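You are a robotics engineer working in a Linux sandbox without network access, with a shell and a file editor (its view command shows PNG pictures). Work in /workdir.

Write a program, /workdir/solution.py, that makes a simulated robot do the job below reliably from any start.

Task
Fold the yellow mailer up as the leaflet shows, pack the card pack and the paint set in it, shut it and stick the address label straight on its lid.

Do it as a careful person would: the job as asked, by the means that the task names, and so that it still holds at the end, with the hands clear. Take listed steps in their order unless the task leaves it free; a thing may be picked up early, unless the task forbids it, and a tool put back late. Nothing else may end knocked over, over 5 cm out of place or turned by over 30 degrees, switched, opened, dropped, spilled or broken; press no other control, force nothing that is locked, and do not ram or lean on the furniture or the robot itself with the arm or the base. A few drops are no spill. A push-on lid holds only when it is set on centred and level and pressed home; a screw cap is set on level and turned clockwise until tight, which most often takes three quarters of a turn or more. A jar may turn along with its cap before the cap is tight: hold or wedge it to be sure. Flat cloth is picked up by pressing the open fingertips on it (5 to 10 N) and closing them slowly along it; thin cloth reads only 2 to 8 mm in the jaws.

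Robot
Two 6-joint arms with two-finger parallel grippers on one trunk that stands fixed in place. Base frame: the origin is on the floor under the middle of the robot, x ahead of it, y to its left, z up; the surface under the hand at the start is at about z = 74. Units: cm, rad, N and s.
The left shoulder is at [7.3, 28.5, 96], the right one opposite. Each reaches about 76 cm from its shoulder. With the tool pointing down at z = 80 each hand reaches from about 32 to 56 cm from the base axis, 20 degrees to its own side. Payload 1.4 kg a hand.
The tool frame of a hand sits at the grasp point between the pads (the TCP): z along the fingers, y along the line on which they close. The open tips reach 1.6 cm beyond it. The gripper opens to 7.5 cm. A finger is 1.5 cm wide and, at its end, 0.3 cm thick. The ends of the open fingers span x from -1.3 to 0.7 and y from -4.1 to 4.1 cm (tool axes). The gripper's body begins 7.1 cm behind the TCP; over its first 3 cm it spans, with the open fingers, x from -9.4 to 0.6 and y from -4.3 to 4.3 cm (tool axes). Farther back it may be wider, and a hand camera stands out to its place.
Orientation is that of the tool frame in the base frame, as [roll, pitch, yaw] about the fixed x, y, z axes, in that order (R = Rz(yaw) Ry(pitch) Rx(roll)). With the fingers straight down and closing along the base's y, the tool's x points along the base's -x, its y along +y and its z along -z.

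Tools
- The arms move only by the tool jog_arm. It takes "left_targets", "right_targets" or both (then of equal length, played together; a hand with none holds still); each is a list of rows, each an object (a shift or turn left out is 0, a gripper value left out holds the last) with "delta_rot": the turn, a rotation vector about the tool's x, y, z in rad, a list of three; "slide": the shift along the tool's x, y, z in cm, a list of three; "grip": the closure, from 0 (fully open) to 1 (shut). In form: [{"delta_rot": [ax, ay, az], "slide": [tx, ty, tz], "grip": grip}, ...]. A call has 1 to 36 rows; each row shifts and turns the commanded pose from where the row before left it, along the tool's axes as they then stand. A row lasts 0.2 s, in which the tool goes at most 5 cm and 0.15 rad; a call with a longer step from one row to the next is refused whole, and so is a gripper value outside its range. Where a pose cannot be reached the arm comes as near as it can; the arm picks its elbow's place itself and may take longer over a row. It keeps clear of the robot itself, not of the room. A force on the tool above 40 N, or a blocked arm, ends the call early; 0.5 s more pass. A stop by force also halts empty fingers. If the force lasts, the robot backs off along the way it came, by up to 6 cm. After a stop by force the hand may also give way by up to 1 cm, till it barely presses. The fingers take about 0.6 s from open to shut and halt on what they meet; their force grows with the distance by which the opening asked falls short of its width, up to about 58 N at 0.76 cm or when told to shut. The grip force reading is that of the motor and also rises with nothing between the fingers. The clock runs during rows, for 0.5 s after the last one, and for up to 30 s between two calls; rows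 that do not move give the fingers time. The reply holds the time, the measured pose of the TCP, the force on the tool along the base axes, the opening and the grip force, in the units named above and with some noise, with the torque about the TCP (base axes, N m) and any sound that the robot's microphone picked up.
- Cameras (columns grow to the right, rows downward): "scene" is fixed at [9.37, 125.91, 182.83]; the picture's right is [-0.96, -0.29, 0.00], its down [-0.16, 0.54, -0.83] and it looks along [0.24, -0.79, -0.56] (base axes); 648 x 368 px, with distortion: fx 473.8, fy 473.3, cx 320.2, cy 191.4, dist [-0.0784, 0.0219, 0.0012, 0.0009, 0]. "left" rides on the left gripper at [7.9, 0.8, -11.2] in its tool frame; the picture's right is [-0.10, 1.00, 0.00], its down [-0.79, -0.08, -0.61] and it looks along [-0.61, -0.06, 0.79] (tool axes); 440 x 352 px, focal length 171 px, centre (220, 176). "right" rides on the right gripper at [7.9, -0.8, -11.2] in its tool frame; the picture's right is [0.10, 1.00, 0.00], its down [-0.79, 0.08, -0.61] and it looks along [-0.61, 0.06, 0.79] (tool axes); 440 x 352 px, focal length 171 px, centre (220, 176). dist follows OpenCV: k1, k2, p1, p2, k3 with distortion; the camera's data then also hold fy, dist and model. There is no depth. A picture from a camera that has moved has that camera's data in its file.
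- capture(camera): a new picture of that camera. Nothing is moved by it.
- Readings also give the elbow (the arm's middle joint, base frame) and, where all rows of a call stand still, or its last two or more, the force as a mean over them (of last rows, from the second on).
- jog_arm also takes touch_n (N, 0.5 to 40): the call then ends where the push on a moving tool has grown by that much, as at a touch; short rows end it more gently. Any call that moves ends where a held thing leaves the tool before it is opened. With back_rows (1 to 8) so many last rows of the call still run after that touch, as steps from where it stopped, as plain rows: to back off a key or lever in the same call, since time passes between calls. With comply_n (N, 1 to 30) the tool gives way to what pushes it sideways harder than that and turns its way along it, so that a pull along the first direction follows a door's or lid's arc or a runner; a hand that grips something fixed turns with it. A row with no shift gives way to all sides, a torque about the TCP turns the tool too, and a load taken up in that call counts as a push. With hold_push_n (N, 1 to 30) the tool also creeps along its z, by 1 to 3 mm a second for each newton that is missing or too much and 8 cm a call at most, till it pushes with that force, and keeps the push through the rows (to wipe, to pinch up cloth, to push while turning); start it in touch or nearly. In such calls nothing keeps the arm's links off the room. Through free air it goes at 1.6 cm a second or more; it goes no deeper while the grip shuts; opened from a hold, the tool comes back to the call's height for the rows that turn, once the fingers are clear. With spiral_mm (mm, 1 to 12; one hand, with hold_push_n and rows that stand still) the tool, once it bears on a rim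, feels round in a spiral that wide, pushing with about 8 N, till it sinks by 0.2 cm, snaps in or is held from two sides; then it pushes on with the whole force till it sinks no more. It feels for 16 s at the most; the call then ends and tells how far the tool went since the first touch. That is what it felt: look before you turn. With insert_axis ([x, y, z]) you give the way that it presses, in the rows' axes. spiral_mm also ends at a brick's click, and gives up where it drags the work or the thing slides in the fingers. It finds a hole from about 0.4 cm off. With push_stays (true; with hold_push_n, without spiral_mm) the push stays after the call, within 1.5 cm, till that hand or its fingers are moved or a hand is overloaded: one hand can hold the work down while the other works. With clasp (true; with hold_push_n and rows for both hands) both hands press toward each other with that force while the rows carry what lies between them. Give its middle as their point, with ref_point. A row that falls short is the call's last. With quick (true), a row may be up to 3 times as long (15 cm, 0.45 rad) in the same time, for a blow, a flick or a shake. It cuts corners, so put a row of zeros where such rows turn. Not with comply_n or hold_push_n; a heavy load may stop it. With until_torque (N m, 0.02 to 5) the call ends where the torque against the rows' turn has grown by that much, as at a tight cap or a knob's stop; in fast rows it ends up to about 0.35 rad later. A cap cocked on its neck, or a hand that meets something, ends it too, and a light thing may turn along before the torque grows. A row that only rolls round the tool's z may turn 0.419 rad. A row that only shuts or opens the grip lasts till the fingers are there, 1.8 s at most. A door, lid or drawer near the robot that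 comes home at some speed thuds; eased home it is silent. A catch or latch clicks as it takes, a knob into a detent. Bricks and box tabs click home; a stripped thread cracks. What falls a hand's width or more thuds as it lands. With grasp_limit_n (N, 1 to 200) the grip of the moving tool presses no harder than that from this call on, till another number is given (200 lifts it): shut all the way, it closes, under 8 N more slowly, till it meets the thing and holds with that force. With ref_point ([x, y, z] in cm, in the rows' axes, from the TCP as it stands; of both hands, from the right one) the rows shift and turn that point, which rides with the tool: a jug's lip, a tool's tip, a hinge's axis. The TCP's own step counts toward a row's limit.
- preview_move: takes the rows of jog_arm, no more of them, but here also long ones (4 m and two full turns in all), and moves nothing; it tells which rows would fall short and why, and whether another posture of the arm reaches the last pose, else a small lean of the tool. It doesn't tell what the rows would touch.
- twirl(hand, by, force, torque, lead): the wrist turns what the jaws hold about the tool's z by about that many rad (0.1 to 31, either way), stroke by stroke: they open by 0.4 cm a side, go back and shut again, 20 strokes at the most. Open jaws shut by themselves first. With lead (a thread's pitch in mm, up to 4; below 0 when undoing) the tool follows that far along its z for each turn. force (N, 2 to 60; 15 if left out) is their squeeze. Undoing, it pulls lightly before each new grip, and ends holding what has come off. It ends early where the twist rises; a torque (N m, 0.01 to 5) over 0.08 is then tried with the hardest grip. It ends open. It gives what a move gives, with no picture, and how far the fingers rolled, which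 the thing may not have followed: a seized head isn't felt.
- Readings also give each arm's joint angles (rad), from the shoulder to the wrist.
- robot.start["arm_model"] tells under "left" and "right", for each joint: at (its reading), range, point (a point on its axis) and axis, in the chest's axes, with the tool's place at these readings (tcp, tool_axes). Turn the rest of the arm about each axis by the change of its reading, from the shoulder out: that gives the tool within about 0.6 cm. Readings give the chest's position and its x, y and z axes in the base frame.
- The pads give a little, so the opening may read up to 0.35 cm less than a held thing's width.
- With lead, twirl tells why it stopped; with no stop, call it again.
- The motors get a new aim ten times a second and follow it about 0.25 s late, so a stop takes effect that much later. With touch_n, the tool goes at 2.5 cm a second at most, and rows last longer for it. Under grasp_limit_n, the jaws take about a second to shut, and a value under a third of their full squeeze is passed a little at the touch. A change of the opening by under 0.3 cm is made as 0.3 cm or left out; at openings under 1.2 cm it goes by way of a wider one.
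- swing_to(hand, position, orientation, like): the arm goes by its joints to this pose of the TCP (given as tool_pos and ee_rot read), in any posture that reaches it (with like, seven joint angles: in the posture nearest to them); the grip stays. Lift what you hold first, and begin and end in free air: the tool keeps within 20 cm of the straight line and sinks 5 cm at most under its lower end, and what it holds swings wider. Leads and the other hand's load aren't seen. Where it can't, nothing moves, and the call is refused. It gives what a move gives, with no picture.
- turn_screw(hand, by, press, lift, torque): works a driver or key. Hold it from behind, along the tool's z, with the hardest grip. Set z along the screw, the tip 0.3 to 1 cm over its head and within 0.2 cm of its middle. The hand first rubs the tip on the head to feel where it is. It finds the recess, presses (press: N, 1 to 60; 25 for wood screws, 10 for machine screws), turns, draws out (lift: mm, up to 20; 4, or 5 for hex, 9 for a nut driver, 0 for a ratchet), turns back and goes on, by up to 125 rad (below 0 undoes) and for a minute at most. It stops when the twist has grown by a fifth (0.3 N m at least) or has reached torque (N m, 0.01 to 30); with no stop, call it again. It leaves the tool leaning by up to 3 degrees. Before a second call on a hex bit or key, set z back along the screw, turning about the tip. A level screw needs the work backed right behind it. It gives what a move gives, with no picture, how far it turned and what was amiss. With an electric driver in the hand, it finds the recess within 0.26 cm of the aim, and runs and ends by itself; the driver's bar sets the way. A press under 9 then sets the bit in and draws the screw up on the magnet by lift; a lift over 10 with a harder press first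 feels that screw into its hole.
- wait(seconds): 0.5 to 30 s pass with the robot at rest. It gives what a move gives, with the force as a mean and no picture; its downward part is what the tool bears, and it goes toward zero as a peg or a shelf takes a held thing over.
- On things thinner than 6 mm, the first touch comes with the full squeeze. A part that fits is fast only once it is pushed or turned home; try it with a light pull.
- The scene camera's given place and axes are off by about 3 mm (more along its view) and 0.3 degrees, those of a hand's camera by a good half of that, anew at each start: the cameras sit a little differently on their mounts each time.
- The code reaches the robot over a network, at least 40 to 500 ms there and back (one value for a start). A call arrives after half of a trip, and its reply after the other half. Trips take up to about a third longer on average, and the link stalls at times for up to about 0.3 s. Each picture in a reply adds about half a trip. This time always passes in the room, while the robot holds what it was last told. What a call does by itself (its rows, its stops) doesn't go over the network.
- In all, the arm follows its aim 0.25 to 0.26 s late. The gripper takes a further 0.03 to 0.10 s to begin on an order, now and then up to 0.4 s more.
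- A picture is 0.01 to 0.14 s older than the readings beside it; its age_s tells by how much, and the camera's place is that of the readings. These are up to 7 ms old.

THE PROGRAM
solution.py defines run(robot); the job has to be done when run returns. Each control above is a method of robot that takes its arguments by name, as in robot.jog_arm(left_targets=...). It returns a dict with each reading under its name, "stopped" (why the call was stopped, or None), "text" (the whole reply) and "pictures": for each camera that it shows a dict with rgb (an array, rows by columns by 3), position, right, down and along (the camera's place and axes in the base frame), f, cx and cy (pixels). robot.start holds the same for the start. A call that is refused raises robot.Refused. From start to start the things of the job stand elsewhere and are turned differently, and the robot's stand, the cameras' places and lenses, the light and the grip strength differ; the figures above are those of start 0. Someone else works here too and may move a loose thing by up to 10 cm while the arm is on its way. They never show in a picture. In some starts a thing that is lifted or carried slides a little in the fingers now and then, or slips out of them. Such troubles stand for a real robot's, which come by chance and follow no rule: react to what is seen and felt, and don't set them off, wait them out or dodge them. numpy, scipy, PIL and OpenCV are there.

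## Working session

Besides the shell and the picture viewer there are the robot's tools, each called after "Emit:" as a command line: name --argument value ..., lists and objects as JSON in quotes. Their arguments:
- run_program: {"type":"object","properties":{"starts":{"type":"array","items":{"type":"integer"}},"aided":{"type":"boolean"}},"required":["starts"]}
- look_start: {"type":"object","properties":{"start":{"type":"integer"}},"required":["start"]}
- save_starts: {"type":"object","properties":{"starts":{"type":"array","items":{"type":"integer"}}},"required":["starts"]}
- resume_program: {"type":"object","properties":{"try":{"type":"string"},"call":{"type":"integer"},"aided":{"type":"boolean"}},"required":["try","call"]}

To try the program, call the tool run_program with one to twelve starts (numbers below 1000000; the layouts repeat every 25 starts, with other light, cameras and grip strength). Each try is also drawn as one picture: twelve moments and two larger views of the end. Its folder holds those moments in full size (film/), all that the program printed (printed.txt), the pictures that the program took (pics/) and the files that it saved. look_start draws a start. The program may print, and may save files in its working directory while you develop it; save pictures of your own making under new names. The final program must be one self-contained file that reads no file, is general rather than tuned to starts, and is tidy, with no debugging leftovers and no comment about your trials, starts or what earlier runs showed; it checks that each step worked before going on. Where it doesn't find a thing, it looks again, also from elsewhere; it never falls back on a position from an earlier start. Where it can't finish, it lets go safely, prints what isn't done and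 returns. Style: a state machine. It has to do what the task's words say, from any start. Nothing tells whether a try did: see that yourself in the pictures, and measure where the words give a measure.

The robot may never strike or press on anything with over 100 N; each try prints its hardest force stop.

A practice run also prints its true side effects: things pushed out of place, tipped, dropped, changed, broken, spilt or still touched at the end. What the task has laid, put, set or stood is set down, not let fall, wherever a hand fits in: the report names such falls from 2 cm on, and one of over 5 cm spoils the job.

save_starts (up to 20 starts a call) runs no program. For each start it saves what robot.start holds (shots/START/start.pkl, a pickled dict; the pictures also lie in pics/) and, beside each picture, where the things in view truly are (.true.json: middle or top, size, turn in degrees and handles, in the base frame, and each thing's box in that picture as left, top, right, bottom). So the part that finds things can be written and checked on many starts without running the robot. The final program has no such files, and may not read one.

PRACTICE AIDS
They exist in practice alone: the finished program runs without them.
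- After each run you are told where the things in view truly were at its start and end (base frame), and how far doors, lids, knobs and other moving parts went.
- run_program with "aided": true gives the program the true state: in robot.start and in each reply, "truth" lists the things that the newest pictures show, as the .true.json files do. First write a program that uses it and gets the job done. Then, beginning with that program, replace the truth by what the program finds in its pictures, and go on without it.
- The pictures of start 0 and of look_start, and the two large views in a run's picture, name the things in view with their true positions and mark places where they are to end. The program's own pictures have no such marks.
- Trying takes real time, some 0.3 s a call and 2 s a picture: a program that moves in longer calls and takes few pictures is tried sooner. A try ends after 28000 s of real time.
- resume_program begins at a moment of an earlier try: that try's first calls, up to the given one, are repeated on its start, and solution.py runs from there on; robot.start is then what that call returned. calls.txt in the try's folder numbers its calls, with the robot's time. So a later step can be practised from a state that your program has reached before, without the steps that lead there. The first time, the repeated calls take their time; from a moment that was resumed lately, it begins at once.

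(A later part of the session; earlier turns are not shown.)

```bash
cd /workdir; wc -l src/*.py; cat src/g_job.py
```

```text
   324 src/a_geo.py
   305 src/b_arm.py
   383 src/c_see.py
   101 src/c_spot.py
   221 src/c_watch.py
   491 src/d_fold.py
   149 src/e_pack.py
   104 src/f_label.py
   432 src/g_job.py
  2510 total


# ---------------------------------------------------------------- the job

RIGHT, LEFT = 1, -1
FIRST, SECOND = 1, -1
ROOMY, DRAG_EFFORT, IMPOSSIBLE = 4, 4, 1000
HANDLES = ['front', *product(('inner', 'back ear'), (RIGHT, LEFT))]


class Job(Labeller):
    """The states of the job. Each does nothing that is done already, and raises Trouble if it did not work."""

    first = RIGHT

    def angle(self, name):
        return self.mailer.angles[name]

    def hand_at(self, side):
        """The hand next to a side of the mailer."""
        return self.hands[-side]

    def park_both(self):
        for hand in sorted(self.hands.values(), key=lambda hand: -hand.pose[2, 3]):
            self.park(hand)

    # -- getting ready

    def find_mailer(self):
        self.park_both()
        views = [self.view(self.shoot(hand)) for hand in self.hands.values()] + [self.scene_view()]
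        self.mailer = search(views, Mailer(np.eye(4)), list(product((30, 40, 50), (-15, -5, 5, 15))), range(0, 360, 20))
        shapes = apply(self.mailer.frames, CORNERS)
        self.expect(silhouette(views, self.mailer) > 0.3 * sum(view.total(view.clear, shapes) for view in views) + 500,
               'the flat mailer is not to be seen')

    def calibrate(self):
        """Picture the flat mailer from high up, map the table, then go on from lower down."""
        shots = [self.shoot(hand) for hand in self.hands.values()]
        for count, height, passes in ((3, 14, (True, False)), (7, 5, (True, False))):
            for hand in self.hands.values():
                self.tour(hand, count, height, shots)
            shots += [self.shoot(hand) for hand in self.hands.values()]
            self.expect(self.fit_arms(shots, passes) > 0.8, 'the mailer moved while it was being measured')
            self.survey()
            self.park_both()

    def place_mailer(self, phase):
        """Drag the mailer to where the states of a phase have most room, unless they have enough where it is."""
        if self.angle('lid') > 45:
            return
        stay = Rehearsal(self, self.mailer.place).effort(phase)
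        if stay < ROOMY:
            return
        efforts = [(stay - DRAG_EFFORT, None)]
        for place in self.work_places():
            efforts.append((Rehearsal(self, place).effort(phase), place))
            if sum(effort < IMPOSSIBLE for effort, _ in efforts) > 4:
                break
        least, goal = min(efforts, key=lambda pair: pair[0])
        if goal is None:
            return
        for attempt in range(1, 9):
            self.free_hands()
            self.drag(self.slide_path(goal))
            miss = max(distance(self.mailer.place, goal) / vec(1, 0.05))
            if miss < 0.9 or miss < 3.5 and Rehearsal(self, self.mailer.place).effort(phase) < least + 1.5 * attempt:
                return
        raise Trouble('the mailer does not follow')

    def drag(self, path):
        """Pull the mailer along a path by the flap that serves best."""
        costs = {}
        for name in HANDLES:
            flat = self.angle(name) < FLIPPED - 4
            if name in self.locked and name != 'front' or flat and not self.imagine(self.mailer, self.plan_flip, name):
                continue
            way = self.imagine(self.mailer.but({name: FLIPPED}) if flat else self.mailer, self.plan_drag, name, path)
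            if way:
                costs[name] = way.cost + 0.7 * flat
                if costs[name] < 3:
                    break
        self.expect(costs, 'no flap to drag the mailer by')
        name = min(costs, key=costs.get)
        self.loosen(name)
        way = self.plan_drag(name, path)
        self.pinch(name, way)
        self.lead(way.hand, way.settings[-1], press=1)
        self.relax(way.hand, [name], 1)
        self.let_go(way.hand)
        self.look(thorough=True)

    # -- folding

    def loosen(self, name):
        """Get a flap's edge off the table."""
        if self.angle(name) < FLIPPED - 4:
            way = self.plan_flip(name)
            self.arrive(way)
            for dip in (5.5, 8, 4, 10):
                self.flip(name, way, dip)
                self.look(thorough=True)
                if self.angle(name) >= FLIPPED - 4:
                    return
            raise Trouble('a flap does not come off the table')

    def crease(self, name):
        """Bend a flap well past upright, so that it stays half up."""
        if self.angle(name) < 50:
            self.loosen(name)
            goals = (120, 110, 100) if name == 'front' else (140, 132, 124, 116)
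            way = self.plan_pinch(name, self.hands.values(), ALONG[kind(name)][:2 + (name != 'front')],
                               [[{name: angle}] for angle in goals])
            self.pinch(name, way)
            self.lead(way.hand, way.settings[-1], press=5.5)
            self.relax(way.hand, [name], 3)
            self.let_go(way.hand)
            self.look(thorough=True)
            self.expect(self.angle(name) > 42, 'a flap has not taken its crease')

    def push_up(self, name, side, angle, spot, wanted, usual):
        """Sweep a flap round until it stays at the wanted angle, or nearly; `usual` is where a sweep leaves it."""
        hand = self.hand_at(side)
        for _ in range(2):
            if self.angle(name) < wanted and name not in self.locked:
                self.sweep(name, self.steadied(hand, self.plan_sweep, name, hand, angle, spot), usual)
                self.look(thorough=True)
        self.expect(self.angle(name) > wanted - 8, 'a flap does not stay up')

    def stand_front(self):
        """Also settles which side is folded first: the one that leaves the nearer hand to hoist the back wall."""
        if self.angle(('front ear', self.first)) < 25:
            self.first = RIGHT if apply(self.mailer.place, 9 * Y)[1] > 0 else LEFT
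            self.push_up('front', self.first, 168, (-4 * self.first, 4.8), 82, 84)

    def fold_ears(self, which):
        side = which * self.first
        if self.angle(('outer', side)) < 35:
            self.push_up(('front ear', side), side, 148, (-1.6 * side, 4), 79, 87)
            self.push_up(('back ear', side), side, 152, (0, 4), 80, 87)

    def raise_side(self, which):
        side = which * self.first
        hand, outer, inner = self.hand_at(side), ('outer', side), ('inner', side)
        if self.angle(outer) < 35:
            stories = [[{outer: 48, inner: angle - 48}, {outer: 96, inner: angle - 96}] for angle in (120, 108, 96)]
            way = self.steadied(hand, self.plan_pinch, inner, [hand], (0, 2, -2), stories, 2.4, side * vec(0, 12, 25, 35, 45))
            self.pinch(inner, way)
            self.lead(hand, way.settings[-1])
            self.relax(hand, [outer, inner])
            self.let_go(hand)
            self.look(thorough=True)
            self.expect(self.angle(outer) >= 35, 'a side wall does not stay up')

    def plan_hoist(self, side):
        """A pinch on a back ear that raises the back wall by a stage, or from half way up to the top."""
        now = self.angle('back')
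        goals = [95] if now > 15 else []
        goals += [angle for angle in (87, 79, 71, 62, 54) if (now + 15) / 0.58 < angle < now + 65]
        return self.plan_pinch(('back ear', side), [self.hand_at(side)], (side, 0), [[{'back': angle}] for angle in goals],
                               2.8, -side * vec(0, 10, 20, 30, 40, 50))

    def raise_back(self):
        """One hand holds the front wall upright; the other hoists the back wall by its ear, and keeps hold."""
        if self.locked:
            return
        side = -self.first
        hand, helper, ear = self.hand_at(side), self.hand_at(-side), ('back ear', side)
        self.lift_off(hand)
        brace = self.plan_pinch('front', [helper], [5 * side], [[{'front': 89}]], 2.4, side * vec(15, 25))
        self.pinch('front', brace)
        self.lead(helper, brace.settings[-1], press=3)
        self.lead(helper, [{}], press=10)
        for _ in range(6):
            way = self.plan_hoist(side)
            self.pinch(ear, way)
            if way.settings[-1][0]['back'] > 90:
                break
            self.lead(hand, way.settings[-1], press=3)
            self.relax(hand, ['back', ear], 2)
            self.let_go(hand)
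            self.look(thorough=True)
        else:
            raise Trouble('the back wall does not come up')
        self.lead(hand, [{}], press=4)
        self.relax(helper, ['front'], 2)
        self.let_go(helper)
        self.park(helper)
        self.lead(hand, way.settings[-1], press=4)
        self.lead(hand, [{'back': 97}], press=9)
        self.mailer = self.mailer.but({'back': 90})

    def roll_side(self, which):
        """Roll a side wall over its ears and click its tabs home; the other hand holds the back wall or the other side."""
        side = which * self.first
        hand, helper = self.hand_at(side), self.hand_at(-side)
        if ('outer', side) in self.locked:
            return
        if which == FIRST:
            self.lead(helper, [{'back': 88}], press=9)
        plan = self.plan_roll if which == FIRST else partial(self.steadied, hand, self.plan_roll)
        self.roll(side, plan(hand, side))
        if which == FIRST:
            self.jaws(hand, 1.5)
            self.lead(helper, [{'back': 97}], press=9)
        self.seat(hand, side)
        parts = ['front', 'back', *product(SIDE_PARTS, [side])]
        self.locked.update(parts)
        self.mailer = self.mailer.but(dict.fromkeys(parts, 90))
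        (self.let_go if which == FIRST else self.lift_off)(helper)
        M = self.over_wall(side, 0.9, 1, 3.5)
        self.move(hand, Target(M, 1.8), loose=True)
        self.hold(hand, M, 5)
        if which == SECOND:
            self.lift_off(hand)
        self.look(thorough=True)

    # -- packing, shutting and labelling

    def in_box(self, name, M):
        return np.all(np.abs(apply(inv(self.mailer.place) @ M, solid(SIZES[name]))[:, :2]) < (9.2, 6.4))

    def pack(self, name):
        if name in self.aboard:
            return
        self.confirm(name)
        if not self.in_box(name, self.things[name]):
            way = self.plan_pack(name)
            self.pick(name, way)
            self.stow(name, way.hand, way.settings[1])
            self.look(thorough=True)
            self.confirm(name)
            self.expect(self.in_box(name, self.things[name]), 'the %s is not in the box' % name)
        self.aboard[name] = inv(self.mailer.place) @ self.things.pop(name)
        self.obstacles.pop(name, None)
        self.astray.discard(name)

    def fold_wing(self, side):
        self.push_up(('wing', side), side, 156, (side, 4), 86, 93)
        self.lift_off(self.hand_at(-side))

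    def fold_tuck(self):
        if self.angle('tuck') < 45:
            self.crease_tuck(self.plan_tuck())
            self.look(thorough=True)
            self.expect(self.angle('tuck') > 40, 'the tuck flap has not taken its crease')

    def shut_lid(self):
        if self.angle('lid') < 82:
            self.shut(self.plan_shut())
            self.park_both()
            self.look(thorough=True)
            self.expect(self.angle('lid') >= 82, 'the lid does not stay shut')
        self.locked.update(NAMES)
        self.mailer = self.seen = self.mailer.but({'lid': 90, 'tuck': 90})

    def stick_label(self):
        if 'label' in self.aboard:
            return
        if not self.carried:
            self.confirm('label')
            if not self.on_lid(self.things['label']):
                self.peel(self.plan_peel())
        if self.carried:
            self.lay()
            self.look()
            self.confirm('label')
        self.expect(self.on_lid(self.things['label']), 'the label is not on the lid')
        self.astray.discard('label')
        self.aboard['label'] = inv(self.mailer.place) @ self.things.pop('label')

    def on_lid(self, M):
        return distance(M, self.label_spot())[0] < 5

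    def press_label(self):
        self.rub(self.plan_rub())
        self.park_both()
        self.things['label'] = self.mailer.place @ self.aboard.pop('label')
        self.look()
        self.stick_label()

    # -- after trouble

    def free_hands(self):
        """Put back goods that are carried, let go of the mailer and park."""
        for hand, (name, grip, source) in list(self.carried.items()):
            if name in GOODS and hand.opening > 3:
                with suppress(Trouble):
                    self.travel(hand, shifted(source, 3.5 * Z))
                    self.set_down(hand, source, grip)
            if name in GOODS and hand in self.carried:
                self.hand_over(hand)
            if name in self.things:
                self.astray.add(name)
        for hand in sorted(self.hands.values(), key=lambda hand: hand.busy is not None):
            if hand.busy not in (None, True):
                held = hand.busy[0]
                self.mailer = self.mailer.but({name: self.rests[name] for name in (held, PANELS[held][0])})
            M, hand.busy = hand.pose, None
            if M[2, 3] < TABLE + 24 and distance(M, hand.parking)[0] > 2 and hand not in self.carried:
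                gape = Target(M, min(hand.opening + 2.5, OPEN))
                with suppress(Trouble):
                    self.move(hand, Target(M, hand.opening), gape, gape, loose=True, grasp_limit_n=200)
                    self.withdraw(hand, M)
        self.park_both()

    def recover(self):
        self.free_hands()
        if self.table_edge:
            self.locked.discard('lid')
            self.doubts = np.maximum(self.doubts, 12)
            self.look(thorough=True)
            if self.astray:
                for name in list(self.things):
                    self.seek(name, self.things[name])


class Rehearsal(Job):
    """The job in thought, with the mailer in some place: every move goes as planned."""

    def __init__(self, job, place):
        vars(self).update(deepcopy({**vars(job), 'robot': None, 'views': []}))
        self.costs = [0]
        if place is not job.mailer.place:
            self.mailer = job.mailer.but({'place': place})
            for hand in self.hands.values():
                hand.busy = None

    def effort(self, phase):
        """How cramped the states of a phase are; very much so for each that cannot be reached."""
        for done, (action, *arguments) in enumerate(phase.values()):
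            try:
                action(self, *arguments)
            except Trouble:
                return IMPOSSIBLE * (len(phase) - done) + DRAG_EFFORT
        return np.sum(np.maximum(np.subtract(self.costs, 1.5), 0) ** 2)

    def choose(self, *arguments, **options):
        way = super().choose(*arguments, **options)
        self.costs.append(way.cost)
        return way

    def move(self, hand, *targets, **options):
        hand.target = hand.line(targets[-1:], np.inf, np.inf)[-1]
        hand.opening = max(hand.target.opening, CARD)

    def travel(self, hand, goal, opening=None):
        self.move(hand, Target(goal, opening))

    def notice(self, name, expected=None):
        return expected, True

    def skip(self, *arguments, **options):
        pass

    expect = play = jaws = wait = settle = look = confirm = seat = skip


# The states, phase by phase. After trouble the machine goes back to the start of the phase.
PHASES = {
    'get ready': {
        'find the mailer': (Job.find_mailer,),
        'calibrate the arms': (Job.calibrate,)},
    'crease': {
        'crease the front wall': (Job.crease, 'front'),
        'crease the right back ear': (Job.crease, ('back ear', RIGHT)),
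        'crease the left back ear': (Job.crease, ('back ear', LEFT)),
        'crease the right inner wall': (Job.crease, ('inner', RIGHT)),
        'crease the left inner wall': (Job.crease, ('inner', LEFT))},
    'fold the first side': {
        'stand the front wall up': (Job.stand_front,),
        'fold the first ears in': (Job.fold_ears, FIRST),
        'raise the first side wall': (Job.raise_side, FIRST),
        'raise the back wall': (Job.raise_back,),
        'roll the first side wall over': (Job.roll_side, FIRST)},
    'fold the second side': {
        'fold the second ears in': (Job.fold_ears, SECOND),
        'raise the second side wall': (Job.raise_side, SECOND),
        'roll the second side wall over': (Job.roll_side, SECOND)},
    'pack': {
        'pack the card pack': (Job.pack, 'card pack'),
        'pack the paint set': (Job.pack, 'paint set')},
    'finish': {
        'fold the right wing': (Job.fold_wing, RIGHT),
        'fold the left wing': (Job.fold_wing, LEFT),
        'fold the tuck flap': (Job.fold_tuck,),
        'shut the lid': (Job.shut_lid,),
        'stick the label on': (Job.stick_label,),
        'press the label down': (Job.press_label,)}}
TRIES = 5


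def state_table():
    """state: (action and its arguments, next state, state after trouble)."""
    rows = []
    for title, phase in PHASES.items():
        states = {'make room to ' + title: (Job.place_mailer, phase), **phase} if rows else phase
        rows += [(state, action, next(iter(states))) for state, action in states.items()]
    return {state: (action, after[0], back) for (state, action, back), after in zip(rows, rows[1:] + [[None]])}


STATES = state_table()


def work(job, state):
    """Run the machine from a state on. Gives the state that it had to give up in, if any."""
    failures, troubled = Counter(), False
    while state:
        (action, *arguments), onward, back = STATES[state]
        try:
            if troubled:
                job.recover()
            action(job, *arguments)
            state, troubled = onward, False
        except (Trouble, job.robot.Refused) as error:
            print('Could not %s: %s.' % (state, error))
            failures[state] += 1
            if failures[state] >= TRIES:
                return state
            state, troubled = back, True
    return None


def run(robot):
    job, order = Job(robot), list(STATES)
    stuck = work(job, order[0])
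    if stuck:
        with suppress(Trouble, robot.Refused):
            job.free_hands()
        print('Not done: %s.' % ', '.join(order[order.index(stuck):]))
    else:
        print('The mailer is folded, packed, shut and labelled.')
```

```bash
cd /workdir; cat src/d_fold.py
```

```text
# ---------------------------------------------------------------- working flaps

# A way to do something: the hand, its (pose, opening, mailer) at key moments, its settings, its cost.
Way = namedtuple('Way', 'hand keys settings cost')
WIDTH = {name: ((outline - crease[:2]) @ away[:2]).max() for name, (_, crease, away, outline) in PANELS.items()}
INSET, ROOT, GAPE, FLIPPED = 1.0, 1.5, 4.6, 21
ALONG = {'front': (-4.5, 4.5, -7, 7), 'back ear': (0, 1, -1), 'inner': (0, 2, -2)}    # where to take hold of a flap
SIDE_PARTS = ('outer', 'rim', 'inner', 'front ear', 'back ear')
SPRUNG_BACK = (52, 40, 62)    # outer wall, rim and inner wall after a roll, unless the tabs hold them
HEEL = vec(0.6, 0, -7.2)
LENGTH = {name: np.ptp(outline @ away[1::-1]) for name, (_, _, away, outline) in PANELS.items()}
YIELD = 0.0135    # N m that bend one centimetre of a crease for good


def span(begin, end, step):
    return np.linspace(begin, end, int(abs(end - begin) / step) + 2)


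def unfold(mailer, story):
    """The states that a list of changes (flap angles, or 'place') leads through."""
    for change in story:
        mailer = mailer.but(change)
        yield mailer


def between(a, b, t):
    return Mailer(blend(a.place, b.place, t), {name: a.angles[name] * (1 - t) + b.angles[name] * t for name in NAMES})


def milestones(mailer, story):
    """The states of a story from its start on, with one more between every two."""
    states = [mailer, *unfold(mailer, story)]
    return states + [between(a, b, 0.5) for a, b in zip(states, states[1:])]


def outward(flap):
    """The direction off a flap's outer face, but level where that would lead down."""
    return unit(np.maximum(-flap[:3, 2], (-1, -1, 0)))


def grasp(name, stance, depth):
    """Tool pose in a flap's frame with so much of the flap between the fingers."""
    along, slant, facing = stance
    R = turn(X, -90) @ turn(Y, slant) @ aim(-Z, facing * X)
    return tip_at(R, (along, max(WIDTH[name] - depth, ROOT) + 0.6 * abs(sind(slant)), 0))


class Folder(Looker):
    """The ways of getting hold of a flap and bending it."""

    rests = None

    def choose(self, ways, touching, what, partner=None):
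        """The way with the most room for its cost; room beyond 2 cm counts for little.

        The other arm is taken to be parked, unless it is busy or its way is given as `partner`."""
        def score(room, cost):
            return np.minimum(np.minimum(room, 1.6 + 0.2 * room), 2.8) - cost

        best, best_score = None, -np.inf
        for hand in dict.fromkeys(way.hand for way in ways):
            mine = [way for way in ways if way.hand is hand]
            other = self.other(hand)
            balls = other.balls(None if other.busy else other.parking) if partner is None else partner
            poses = np.array([[key[0] for key in way.keys] for way in mine])
            costs, rooms = np.array([way.cost for way in mine]), hand.room(poses).min(1)
            order = np.argsort(-score(rooms, costs), kind='stable')
            for i in range(0, len(order), 12):
                some = [k for k in order[i:i + 12] if rooms[k] > 0 and score(rooms[k], costs[k]) > best_score]
                if not some:
                    continue
                keys = [key for k in some for key in mine[k].keys]
                gaps = self.clearance(hand, poses[some].reshape(-1, 4, 4), np.array([key[1] for key in keys]),
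                                      np.array([key[2].frames for key in keys]), touching, balls)
                for k, room in zip(some, np.minimum(rooms[some], gaps.reshape(len(some), -1).min(1))):
                    if room > 0 and score(room, costs[k]) > best_score:
                        best, best_score = mine[k], score(room, costs[k])
        if best is None:
            raise NoRoom('no room to ' + what)
        return best._replace(cost=2.8 - best_score)

    def arrive(self, way):
        """Bring a hand to the first pose of a way and look at the mailer from there."""
        other = self.other(way.hand)
        self.expect(not self.astray, 'something has been moved')
        if not other.busy:
            self.park(other)
        self.travel(way.hand, *way.keys[0][:2])
        before = self.mailer.place
        self.look()
        self.bent.update(name for name in NAMES if np.ptp([key[2].angles[name] for key in way.keys]) > 3)
        shift, angle = distance(before, self.mailer.place)
        self.expect(shift < 2 and angle < 0.12, 'the mailer has moved')
        self.expect(not self.astray, 'something has been moved')

    # -- raising a flap from the table

    def astride(self, name, stance, inset, lean, opening):
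        """Jaws astride a crease, one fingertip on the card `inset` inside it, leaning inward about that tip."""
        along, slant, facing = stance
        frame = self.mailer.flap(name, 0)
        R = frame[:3, :3] @ turn(X, lean) @ turn(Y, slant) @ aim(-Z, facing * X)
        return tip_at(R, apply(frame, (along, -inset, CARD / 2 + 0.4 * abs(sind(slant)))), facing * opening / 2)

    def pinning(self, name, stance, inset, lean, opening, force=18):
        return pressing(self.astride(name, stance, inset, lean, opening), opening, -force * Z, stance[2] * opening / 2)

    def plan_flip(self, name):
        ways = []
        for lean in (48, 42, 36, 30):
            raised = self.mailer.but({name: lean})
            for stance in product(ALONG[kind(name)], (0, 12, -12, 25, -25), (1, -1)):
                at = partial(self.astride, name, stance, INSET, opening=OPEN)
                keys = [(shifted(at(0), 5 * Z), OPEN, self.mailer), (at(0), OPEN, self.mailer), (at(lean), OPEN, raised)]
                cost = abs(stance[1]) * LENGTH[name] / 320 + (48 - lean) / 12
                ways += [Way(hand, keys, (stance, lean), cost) for hand in self.hands.values()]
        return self.choose(ways, ['table', name], 'flip a flap')

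    def flip(self, name, way, dip):
        """Pin the card with one finger, catch the flap's edge with the other and tip the hand over.

        The hand begins `dip` degrees the other way, so that the outer finger bears on the table."""
        hand, (stance, lean) = way.hand, way.settings
        rest = self.mailer.angles[name]
        inset = INSET if rest > 8 else min(INSET, (OPEN - WIDTH[name]) / 2 + 0.1)
        at = partial(self.pinning, name, stance, inset)
        reach = WIDTH[name] * cosd(rest) + inset
        asked = reach - 2.4
        self.move(hand, Target(shifted(at(-3, OPEN).pose, 0.7 * Z), OPEN))
        self.settle(hand)
        self.move(hand, at(-3, OPEN, force=0), at(-dip, OPEN), speed=0.7)
        self.play({hand: [at(-dip, reach)._replace(opening=asked)]}, grasp_limit_n=13)
        self.clench(hand)
        caught = hand.opening
        self.play({hand: [at(a, max(caught - a / 35, asked))._replace(opening=asked) for a in span(-1, lean, 3.5)]})
        hand.target = hand.target._replace(opening=hand.opening)
        self.move(hand, at(lean - 12, OPEN, force=4), Target(shifted(at(5, OPEN).pose, 5 * Z)), spin=0.14)
        self.mailer = self.mailer.but({name: max(rest + 8, FLIPPED)})

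    def clench(self, hand):
        """Wait until closing jaws stand still."""
        for _ in range(4):
            before = hand.opening
            self.wait(0.5)
            if abs(hand.opening - before) < 0.06:
                return

    # -- pinching a flap that stands off the table

    def around(self, name, stance, depth, angle):
        """Half-open jaws, set for a flap at `angle`, round its edge as it stands.

        Gives the pose clear of the edge, the pose with the outer finger on it, and how deep it is in the jaws."""
        flap = self.mailer.flap(name, angle)
        edge = apply(self.mailer.flap(name), (0, WIDTH[name], -CARD / 2))
        depth = min(depth, (edge[2] - TABLE - 0.35 - 0.6 * abs(sind(stance[1]))) / max(flap[2, 1], 0.1))
        M = shifted(flap @ grasp(name, stance, depth), edge - apply(flap, (0, WIDTH[name], -GAPE / 2)))
        gap = GAPE / 2 - min((angle - self.mailer.angles[name]) / 30, 1.1)
        return shifted(M, gap * outward(flap)), M, depth

    def plan_pinch(self, name, hands, alongs, stories, depth=2.4, slants=(0, 12, -12, 25, -25)):
        """A stance in which to pinch a flap, and then to lead it through one of the stories."""
        ways = []
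        for bend in (0,) if name in self.locked else (0, 18, 35, 47, 57):
            angle = self.mailer.angles[name] + bend
            plots = [milestones(self.mailer.but({name: angle}), story) for story in stories]
            for stance in product(alongs, slants, (1, -1)):
                M, _, deep = self.around(name, stance, depth, angle)
                hold = grasp(name, stance, deep)
                for rank, states in enumerate(plots):
                    keys = [(back_off(M, deep + 3.5), GAPE, self.mailer), (M, GAPE, self.mailer)]
                    keys += [(state.flap(name) @ hold, CARD, state) for state in states]
                    cost = abs(stance[1]) / 60 + (bend / 50) ** 2 + 0.4 * rank
                    ways += [Way(hand, keys, (stance, depth, angle, stories[rank]), cost) for hand in hands]
        return self.choose(ways, ['table', name], 'pinch a flap')

    def pinch(self, name, way):
        hand, (stance, depth, angle, _) = way.hand, way.settings
        self.arrive(way)
        clear, M, depth = self.around(name, stance, depth, angle)
        self.move(hand, back_off(clear, depth + 2), clear)
        self.settle(hand, 0.2)
        flap, bend = self.mailer.flap(name, angle), max(angle - self.mailer.angles[name], 0)
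        near = depth * np.tan(np.radians(bend)) + 0.6
        closed = shifted(M, (near - GAPE) / 2 * flap[:3, 2])
        self.move(hand, M, Target(closed, near), speed=0.6)
        self.move(hand, Target(shifted(closed, bend / 80 * outward(flap)), 0), grasp_limit_n=12)
        self.rests = dict(self.mailer.angles)
        self.mailer = self.mailer.but({name: angle})
        self.grip(hand, name, grasp(name, stance, depth))

    # -- leading a pinched flap

    def grip(self, hand, name, hold):
        M = self.mailer.flap(name) @ hold
        self.move(hand, Target(M, 0), speed=0.7, grasp_limit_n=45)
        self.clench(hand)
        self.expect(0.12 < hand.opening < 0.8, 'the flap is not between the fingers')
        hand.busy = name, hold

    def bending(self, mailer, name, point, press):
        """Force and moment at a point of a flap that keep its creases bent.

        With `press`, the flap also has to hold the mailer down with that force."""
        screws, moments = [], []
        while name != 'base':
            angle, frame = mailer.angles[name], mailer.flap(name)
            give = 7 + 0.42 * abs(angle)
            self.rests[name] = np.clip(self.rests[name], angle - give, angle + give)
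            if name[0] != 'rim':
                screws.append(np.r_[np.cross(frame[:3, 0], point - frame[:3, 3]) / 100, frame[:3, 0]])
                moments.append(YIELD * LENGTH[name] * (angle - self.rests[name]) / give)
            name = PANELS[name][0]
        down = vec(0, 0, -press, 0, 0, 0)
        scale = vec(0.3, 0.3, 0, 0.04, 0.04, 0.04) if press else np.repeat((1, 0.04), 3)
        return down + scale * np.linalg.lstsq(np.array(screws) * scale, moments - np.array(screws) @ down, rcond=0.05)[0]

    def lead(self, hand, story, press=0):
        """Take the pinched flap through a story."""
        name, hold = hand.busy
        targets = []
        for state in unfold(self.mailer, story):
            shift, angle = distance(self.mailer.flap(name) @ hold, state.flap(name) @ hold)
            for t in span(0, 1, 1 / (max(angle / 0.07, shift / 1.2) + 0.1))[1:]:
                now = between(self.mailer, state, t)
                M = now.flap(name) @ hold
                targets.append(Target(M, 0, self.bending(now, name, M[:3, 3], press)))
            self.mailer = state
        self.move(hand, *targets)

    def relax(self, hand, names, press=0):
        """Ease the creases back to where they will rest, as far as the arm has room."""
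        (held, hold), rested = hand.busy, self.mailer.but({name: self.rests[name] for name in names})
        for share in (1, 0.75, 0.5, 0.25, 0):
            state = between(self.mailer, rested, share)
            if self.leeway(hand, (state.flap(held) @ hold)[None], CARD, state) > 0.3:
                break
        self.lead(hand, [state.angles], press)
        self.mailer = rested

    def let_go(self, hand):
        M, hand.busy = hand.target.pose, None
        self.move(hand, Target(M, 0), Target(M, 3), Target(M, 3))
        self.withdraw(hand, M)

    # -- dragging the mailer

    def crowding(self, places, margin):
        """How badly the mailer would lack a margin from what stands round it, at each of some places."""
        allowance = {'table': 99, 'trunk': 6, 'leaflet': margin - 0.7, 'feeder': -0.2 * margin}
        room = np.min([outside(obstacle, GRID + (TABLE + 0.5) * Z) + allowance.get(name, 0)
                       for name, obstacle in self.obstacles.items()], 0)
        frames, marks = inv(self.mailer.place) @ self.mailer.frames, np.flatnonzero(ON_CREASE < 0)[::4]
        outline = np.r_[apply(frames[OWNER[marks]], MARK[marks, None])[:, 0], np.unique(apply(frames, CORNERS).reshape(-1, 3), axis=0)]
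        cells = np.moveaxis(apply(places, outline)[..., :2] - GRID[0, 0, :2], -1, 0)
        lack = np.maximum(margin - map_coordinates(room, cells, order=1, mode='nearest', prefilter=False), 0) ** 2
        sides = [lack[..., outline[:, 0] * side > 0].max(-1) for side in (1, -1)]
        return sum(sides) + 3 * np.maximum(self.table_edge + 5.5 - places[..., 0, 3], 0) ** 2

    def work_places(self):
        """Places for the mailer that differ from one another, the most promising first."""
        options = np.array(list(product(np.arange(34, 47), np.arange(-14, 15), np.arange(-120, -59, 5))), float)
        places = flat_pose(*options.T)
        costs = np.sum(((options - (39.5, 0, -90)) / (1.5, 5, 9)) ** 2, 1) + 0.4 * self.crowding(places, 3.5) + 9 * self.crowding(places, 0.5)
        for _ in range(16):
            best = costs.argmin()
            yield places[best]
            costs[np.all(np.abs(options - options[best]) < (1.5, 2.5, 7), 1)] = np.inf

    def slide_path(self, goal):
        """Places through which the mailer can slide to a goal."""
        origin, steps = vec(*goal[:2, 3], yaw_of(goal)) - (14, 24, 180), vec(2, 2, 10)
        cells = np.moveaxis(np.indices((17, 25, 37)), 0, -1)
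        places = flat_pose(*np.moveaxis(origin + steps * cells, -1, 0))
        tolls = np.array([self.crowding(layer, 1.5) for layer in places])
        moves = np.linalg.norm(np.moveaxis(np.indices((3, 3, 3)) - 1, 0, -1), axis=-1)
        to_go = np.where(np.all(cells == (7, 12, 18), -1), 0, 1e6)
        for _ in range(45):
            to_go = np.minimum(to_go, grey_erosion(to_go, structure=-moves, mode='nearest') + tolls)
        here = vec(*self.mailer.place[:2, 3], origin[2] + (yaw_of(self.mailer.place) - origin[2]) % 360)
        cell, path = np.clip(np.round((here - origin) / steps), 0, cells[-1, -1, -1]).astype(int), []
        while to_go[tuple(cell)] > 0:
            costs = np.pad(to_go, 1, constant_values=1e7)[tuple(slice(i, i + 3) for i in cell)] + moves + 1e7 * (moves == 0)
            cell = cell + np.unravel_index(costs.argmin(), moves.shape) - 1
            path.append(places[tuple(cell)])
        return path[::-2][::-1] or [goal]

    def plan_drag(self, name, path):
        """A pinch on a flap that takes the mailer along as much of a path as it can."""
        counts = sorted({int(np.ceil(len(path) * share)) for share in (1, 0.7, 0.45, 0.2)}, reverse=True)
        stories = [[{'place': M} for M in path[:n] + path[n - 1:n] * (len(path) - n)] for n in counts]
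        way = self.plan_pinch(name, self.hands.values(), ALONG[kind(name)][:2], stories)
        return way._replace(cost=way.cost + 2 * np.mean([step['place'] is not M for step, M in zip(way.settings[-1], path)]))

    def imagine(self, mailer, plan, *arguments):
        """The way that a planning method would give with the mailer in another state, or None."""
        real, self.mailer = self.mailer, mailer
        try:
            return plan(*arguments)
        except NoRoom:
            return None
        finally:
            self.mailer = real

    # -- holding the mailer down

    def plan_hold(self, hand, beside=None):
        """Jaws on a finished side wall, or else shut fingers on the base, out of the way that the other hand will go."""
        side, partner, states = -hand.side, None, [self.mailer]
        if beside:
            poses, openings, mailers = zip(*beside.keys)
            partner, states = arm_balls(side, np.array(poses), np.array(openings)), states + list(mailers[::-2])
        if ('outer', side) in self.locked:
            touching, opening, force = list(product(SIDE_PARTS, [side])), 3, 5
            holds = [(self.over_wall(side, 0.9, y, 3.7, slant), abs(slant - 48) / 40) for y in (1, -1) for slant in (48, 34, 20)]
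        else:
            touching, opening, force = ['table'], 0.5, 18
            holds = [(tip_at(aim(vec(ahead, inward * side, -1), turn(Z, roll) @ -X), apply(self.mailer.place, (x * side, y, 0.4))),
                      np.hypot(ahead, inward - 0.6) + 0.1 * x)
                     for x, y, ahead, inward, roll in product((3, 5.5), (-1, 2.2), (0, 0.3, 0.6), (0.3, 0.6, 0.9), range(-90, 91, 30))]
        ways = [Way(hand, [(shifted(M, 6 * Z), opening, self.mailer)] + [(M, opening, state) for state in states],
                    (inv(self.mailer.place) @ M, force), cost) for M, cost in holds]
        return self.choose(ways, touching, 'hold the mailer down', partner=partner)

    def steadied(self, hand, plan, *arguments):
        """A way for a hand from a planning method, with the other hand holding the mailer clear of it."""
        holder = self.other(hand)
        if holder.busy:
            with suppress(NoRoom):
                way = plan(*arguments)
                if way.cost < 2.4:
                    return way
            self.lift_off(holder)
        beside = plan(*arguments)
        try:
            way = self.plan_hold(holder, beside)
        except NoRoom:
            way = self.plan_hold(holder)
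        self.arrive(way)
        M = self.mailer.place @ way.settings[0]
        self.move(holder, shifted(M, 5 * Z), shifted(M, 0.7 * Z), M, speed=1.5)
        self.hold(holder, M, way.settings[1])
        return plan(*arguments)

    def hold(self, hand, M, force):
        self.move(hand, pressing(M, 0, -force * Z), loose=True, grasp_limit_n=200)
        hand.busy = True

    def lift_off(self, hand):
        if hand.busy:
            M, hand.busy = hand.target.pose, None
            gape = 3 if hand.opening > 0.5 else 0
            self.move(hand, Target(M, 0), Target(M, gape), Target(M, gape), shifted(M, 7 * Z))

    # -- sweeping a flap round with shut fingers

    def behind(self, mailer, name, stance, spot):
        """Shut fingers that just touch the outer face of a flap, their tips near a spot of it."""
        flap, index, (pointing, lean, roll) = mailer.flap(name), NAMES.index(name), stance
        away = outward(flap)
        R = aim(pointing - lean * away, turn(Z, roll) @ -X)
        upright = abs(flap[2, 0]) < 0.5
        radius = spot[1] - 0.06 * max(90 - mailer.angles[name], 0) * upright
        M, shifts = tip_at(R, apply(flap, (spot[0], radius, 0))), np.arange(0, 8, 0.05)
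        balls = apply(M, HAND_BALLS[:FINGERS, :3]) + shifts[:, None, None] * away
        gaps = panel_gaps(mailer.frames[index], balls, index)[:, 0] - RADII[:FINGERS]
        return shifted(M, shifts[gaps.min(1) < 0].max(initial=0) * away)

    def swept(self, name, angle):
        """The mailer with a flap pushed to an angle; a wall gives a little when its ear is pushed."""
        parent = PANELS[name][0]
        give = np.clip((angle - 90) / 60, 0, 1) * {'base': 0, 'lid': 12 + self.mailer.angles['lid']}.get(parent, 8)
        return self.mailer.but({name: angle, parent: self.mailer.angles[parent] - give})

    def plan_sweep(self, name, hand, angle, spot):
        """An ear jams on the table if its wall is pushed over, so the fingers lean to touch it low down."""
        lean = 0.42 * (kind(name) == 'front ear' and 'front' not in self.locked)
        states = [self.swept(name, a) for a in np.linspace(self.mailer.angles[name] - 14, angle, 5)]
        ways = []
        for ahead, inward, roll in product((0, 0.2, 0.4, 0.6), (0, 0.2, 0.4, 0.6), range(-90, 91, 30)):
            stance = vec(ahead, -inward * hand.side, -1), lean, roll
            keys = [(self.behind(state, name, stance, spot), 0, state) for state in states]
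            stand_off = max(-apply(inv(state.flap(name)) @ M, TIP * Z)[2] for M, _, state in keys[:3])
            ways.append(Way(hand, [(shifted(keys[0][0], 5 * Z), 0, self.mailer)] + keys, (stance, spot, angle),
                            np.hypot(ahead, inward - 0.2) + (3 * max(stand_off - 0.6, 0) if lean else 0.6 * abs(sind(roll)))))
        return self.choose(ways, [name, 'table'], 'sweep a flap round')

    def sweep(self, name, way, stays):
        hand, (stance, spot, angle) = way.hand, way.settings
        self.arrive(way)
        begin = self.mailer.angles[name]
        rest = max(0.58 * angle, begin)

        def at(a, rest):
            state = self.swept(name, a)
            force = YIELD * LENGTH[name] * np.clip((a - rest) / (7 + 0.42 * a), 0, 1) / spot[1] * 100
            return pressing(self.behind(state, name, stance, spot), 0, force * state.flap(name)[:3, 2])

        start = at(begin - 14, begin)
        self.move(hand, shifted(start.pose, 4 * Z), start, *(at(a, begin) for a in span(begin, angle, 12)))
        self.wait(1)
        self.move(hand, *(at(a, rest) for a in span(angle, rest - 12, 18)[1:]), shifted(at(rest - 12, rest).pose, 6 * Z))
        self.mailer = self.mailer.but({name: stays})

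    # -- rolling a side wall over

    def cup(self, side, outer, bent, lean, slack, slant, y):
        """Jaws round a side wall: one fingertip on the inner wall, the other `slack` cm outside the outer wall."""
        rim = np.clip((bent - 135) * 1.3, 0, 90)
        mailer = self.mailer.but({('outer', side): outer, ('rim', side): rim, ('inner', side): bent - rim})
        R = mailer.flap(('outer', side), 0)[:3, :3] @ turn(X, -lean) @ turn(Y, slant * side) @ aim(-Z, side * X)
        touch = apply(mailer.flap(('inner', side)), (-y * side, 3.5, -CARD / 2))
        corner, across = mailer.flap(('rim', side))[:3, 3], side * R[:, 1]
        normal = -mailer.flap(('outer', side))[:3, 2]
        opening = max(across @ (touch - corner), normal @ (corner - touch) / -(normal @ across)) + CARD / 2 + slack
        opening = np.clip(opening, 0.6, OPEN)
        return tip_at(R, touch, side * opening / 2), opening, mailer

    def cup_path(self, side, stance, step):
        (slant, lean), outer = stance, self.mailer.angles['outer', side]
        bent = self.mailer.angles['rim', side] + self.mailer.angles['inner', side]
        stages = np.array([(outer, bent - 22, lean, 1.5, slant, 0.5), (outer + 10, 88, lean, 0.6, slant, 0.5),
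                           (74, 96, lean, 0, slant, 0.5), (89, 100, min(lean, 42), 0, slant, 0.5),
                           (89, 130, 24, 0, max(slant, 40), 1), (89, 150, 8, 0, max(slant, 44), 1.5)])
        keys = [self.cup(side, *(a * (1 - t) + b * t)) for a, b in zip(stages, stages[1:]) for t in np.arange(0, 1, step)]
        return [(back_off(keys[0][0], 5), keys[0][1], self.mailer)] + keys + [self.cup(side, *stages[-1])]

    def over_wall(self, side, opening, y=3.4, z=1.8, slant=48):
        """Jaws deep over a rolled wall, the outer finger on it; at the usual depth the hand's heel is on the rim."""
        R = self.mailer.flap(('outer', side), 0)[:3, :3] @ turn(Y, slant * side) @ aim(-Z, side * X)
        return tip_at(R, apply(self.mailer.place, (side * (9.45 - opening / 2), y, z)))

    def plan_roll(self, hand, side):
        ways = []
        for stance in product((20, 28, 35, 42), (50, 42, 35)):
            keys = self.cup_path(side, stance, 1)
            keys.append((self.over_wall(side, 2.5, z=3.5), 2.5, keys[-1][2]))
            ways.append(Way(hand, keys, stance, abs(stance[0] - 35) / 50 + (50 - stance[1]) / 15))
        return self.choose(ways, ['table', *product(SIDE_PARTS, [side])], 'roll a side wall')

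    def follow(self, hand, keys):
        """Take the fingertips along a path against the card's spring, pushing harder where they lag."""
        self.move(hand, *(Target(*key[:2]) for key in keys[:2]), grasp_limit_n=200)
        self.settle(hand, 0.2)
        force = np.zeros(3)
        for i in range(2, len(keys), 2):
            self.move(hand, *(pressing(M, opening, force) for M, opening, _ in keys[i:i + 2]), loose=True)
            force = np.clip(force + 2 * (apply(hand.target.pose, TIP * Z) - hand.tip()), (-3, -3, -7), (3, 3, 2))

    def roll(self, side, way):
        """Stand the outer wall up, fold the inner wall down over the ears and squeeze it till the rim gives."""
        hand = way.hand
        self.arrive(way)
        self.follow(hand, self.cup_path(side, way.settings, 0.25))
        hand.busy = True
        self.mailer = self.mailer.but(dict(zip(product(SIDE_PARTS, [side]), SPRUNG_BACK)))
        for _ in range(8):
            self.move(hand, *[pressing(self.over_wall(side, 1, 1.5, 3.6), 0, -5 * Z)] * 4, loose=True)
            if hand.opening < 1.05:
                return
        raise Trouble('the side wall does not close')

    def seat(self, hand, side):
        """Bend the rim with the heel of the hand, squeeze the tabs over their slots and press them in."""
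        def heel(opening, force):
            return Target(M, opening, np.r_[-force * Z, np.cross(M[:3, :3] @ HEEL / 100, -force * Z)])

        def press(opening, most):
            self.jaws(hand, opening)
            for _ in range(8):
                if -hand.target.push[2] < most - 2 and self.clicks == clicks:
                    self.play({hand: [heel(opening, min(8 - hand.target.push[2], most))]})
            self.wait(0.5)

        clicks = self.clicks
        self.move(hand, Target(hand.pose, hand.opening), Target(hand.pose, 1.7), loose=True)
        for most, y, aside in ((26, 3.4, 0.3), (29, 3.4, -0.4), (31, 4.3, 0.3), (31, 3.4, -0.8), (32, 4.3, -0.4), (32, 2.6, 0)):
            M = shifted(self.over_wall(side, 1, y), aside * side * self.mailer.place[:3, 0])
            self.move(hand, Target(shifted(M, 1.4 * Z), 3.4), heel(3.4, 2), speed=0.6, loose=True)
            press(3.4, most)
            M = shifted(M, (0.3 - aside) * side * self.mailer.place[:3, 0])
            self.move(hand, heel(3.4, 1), loose=True)
            for opening in (1.02, 0, 1.6):
                if self.clicks == clicks:
                    press(opening, most)
            self.move(hand, heel(1.6, 0), loose=True)
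            if self.clicks > clicks:
                return
        raise Trouble('the tabs do not click')
```

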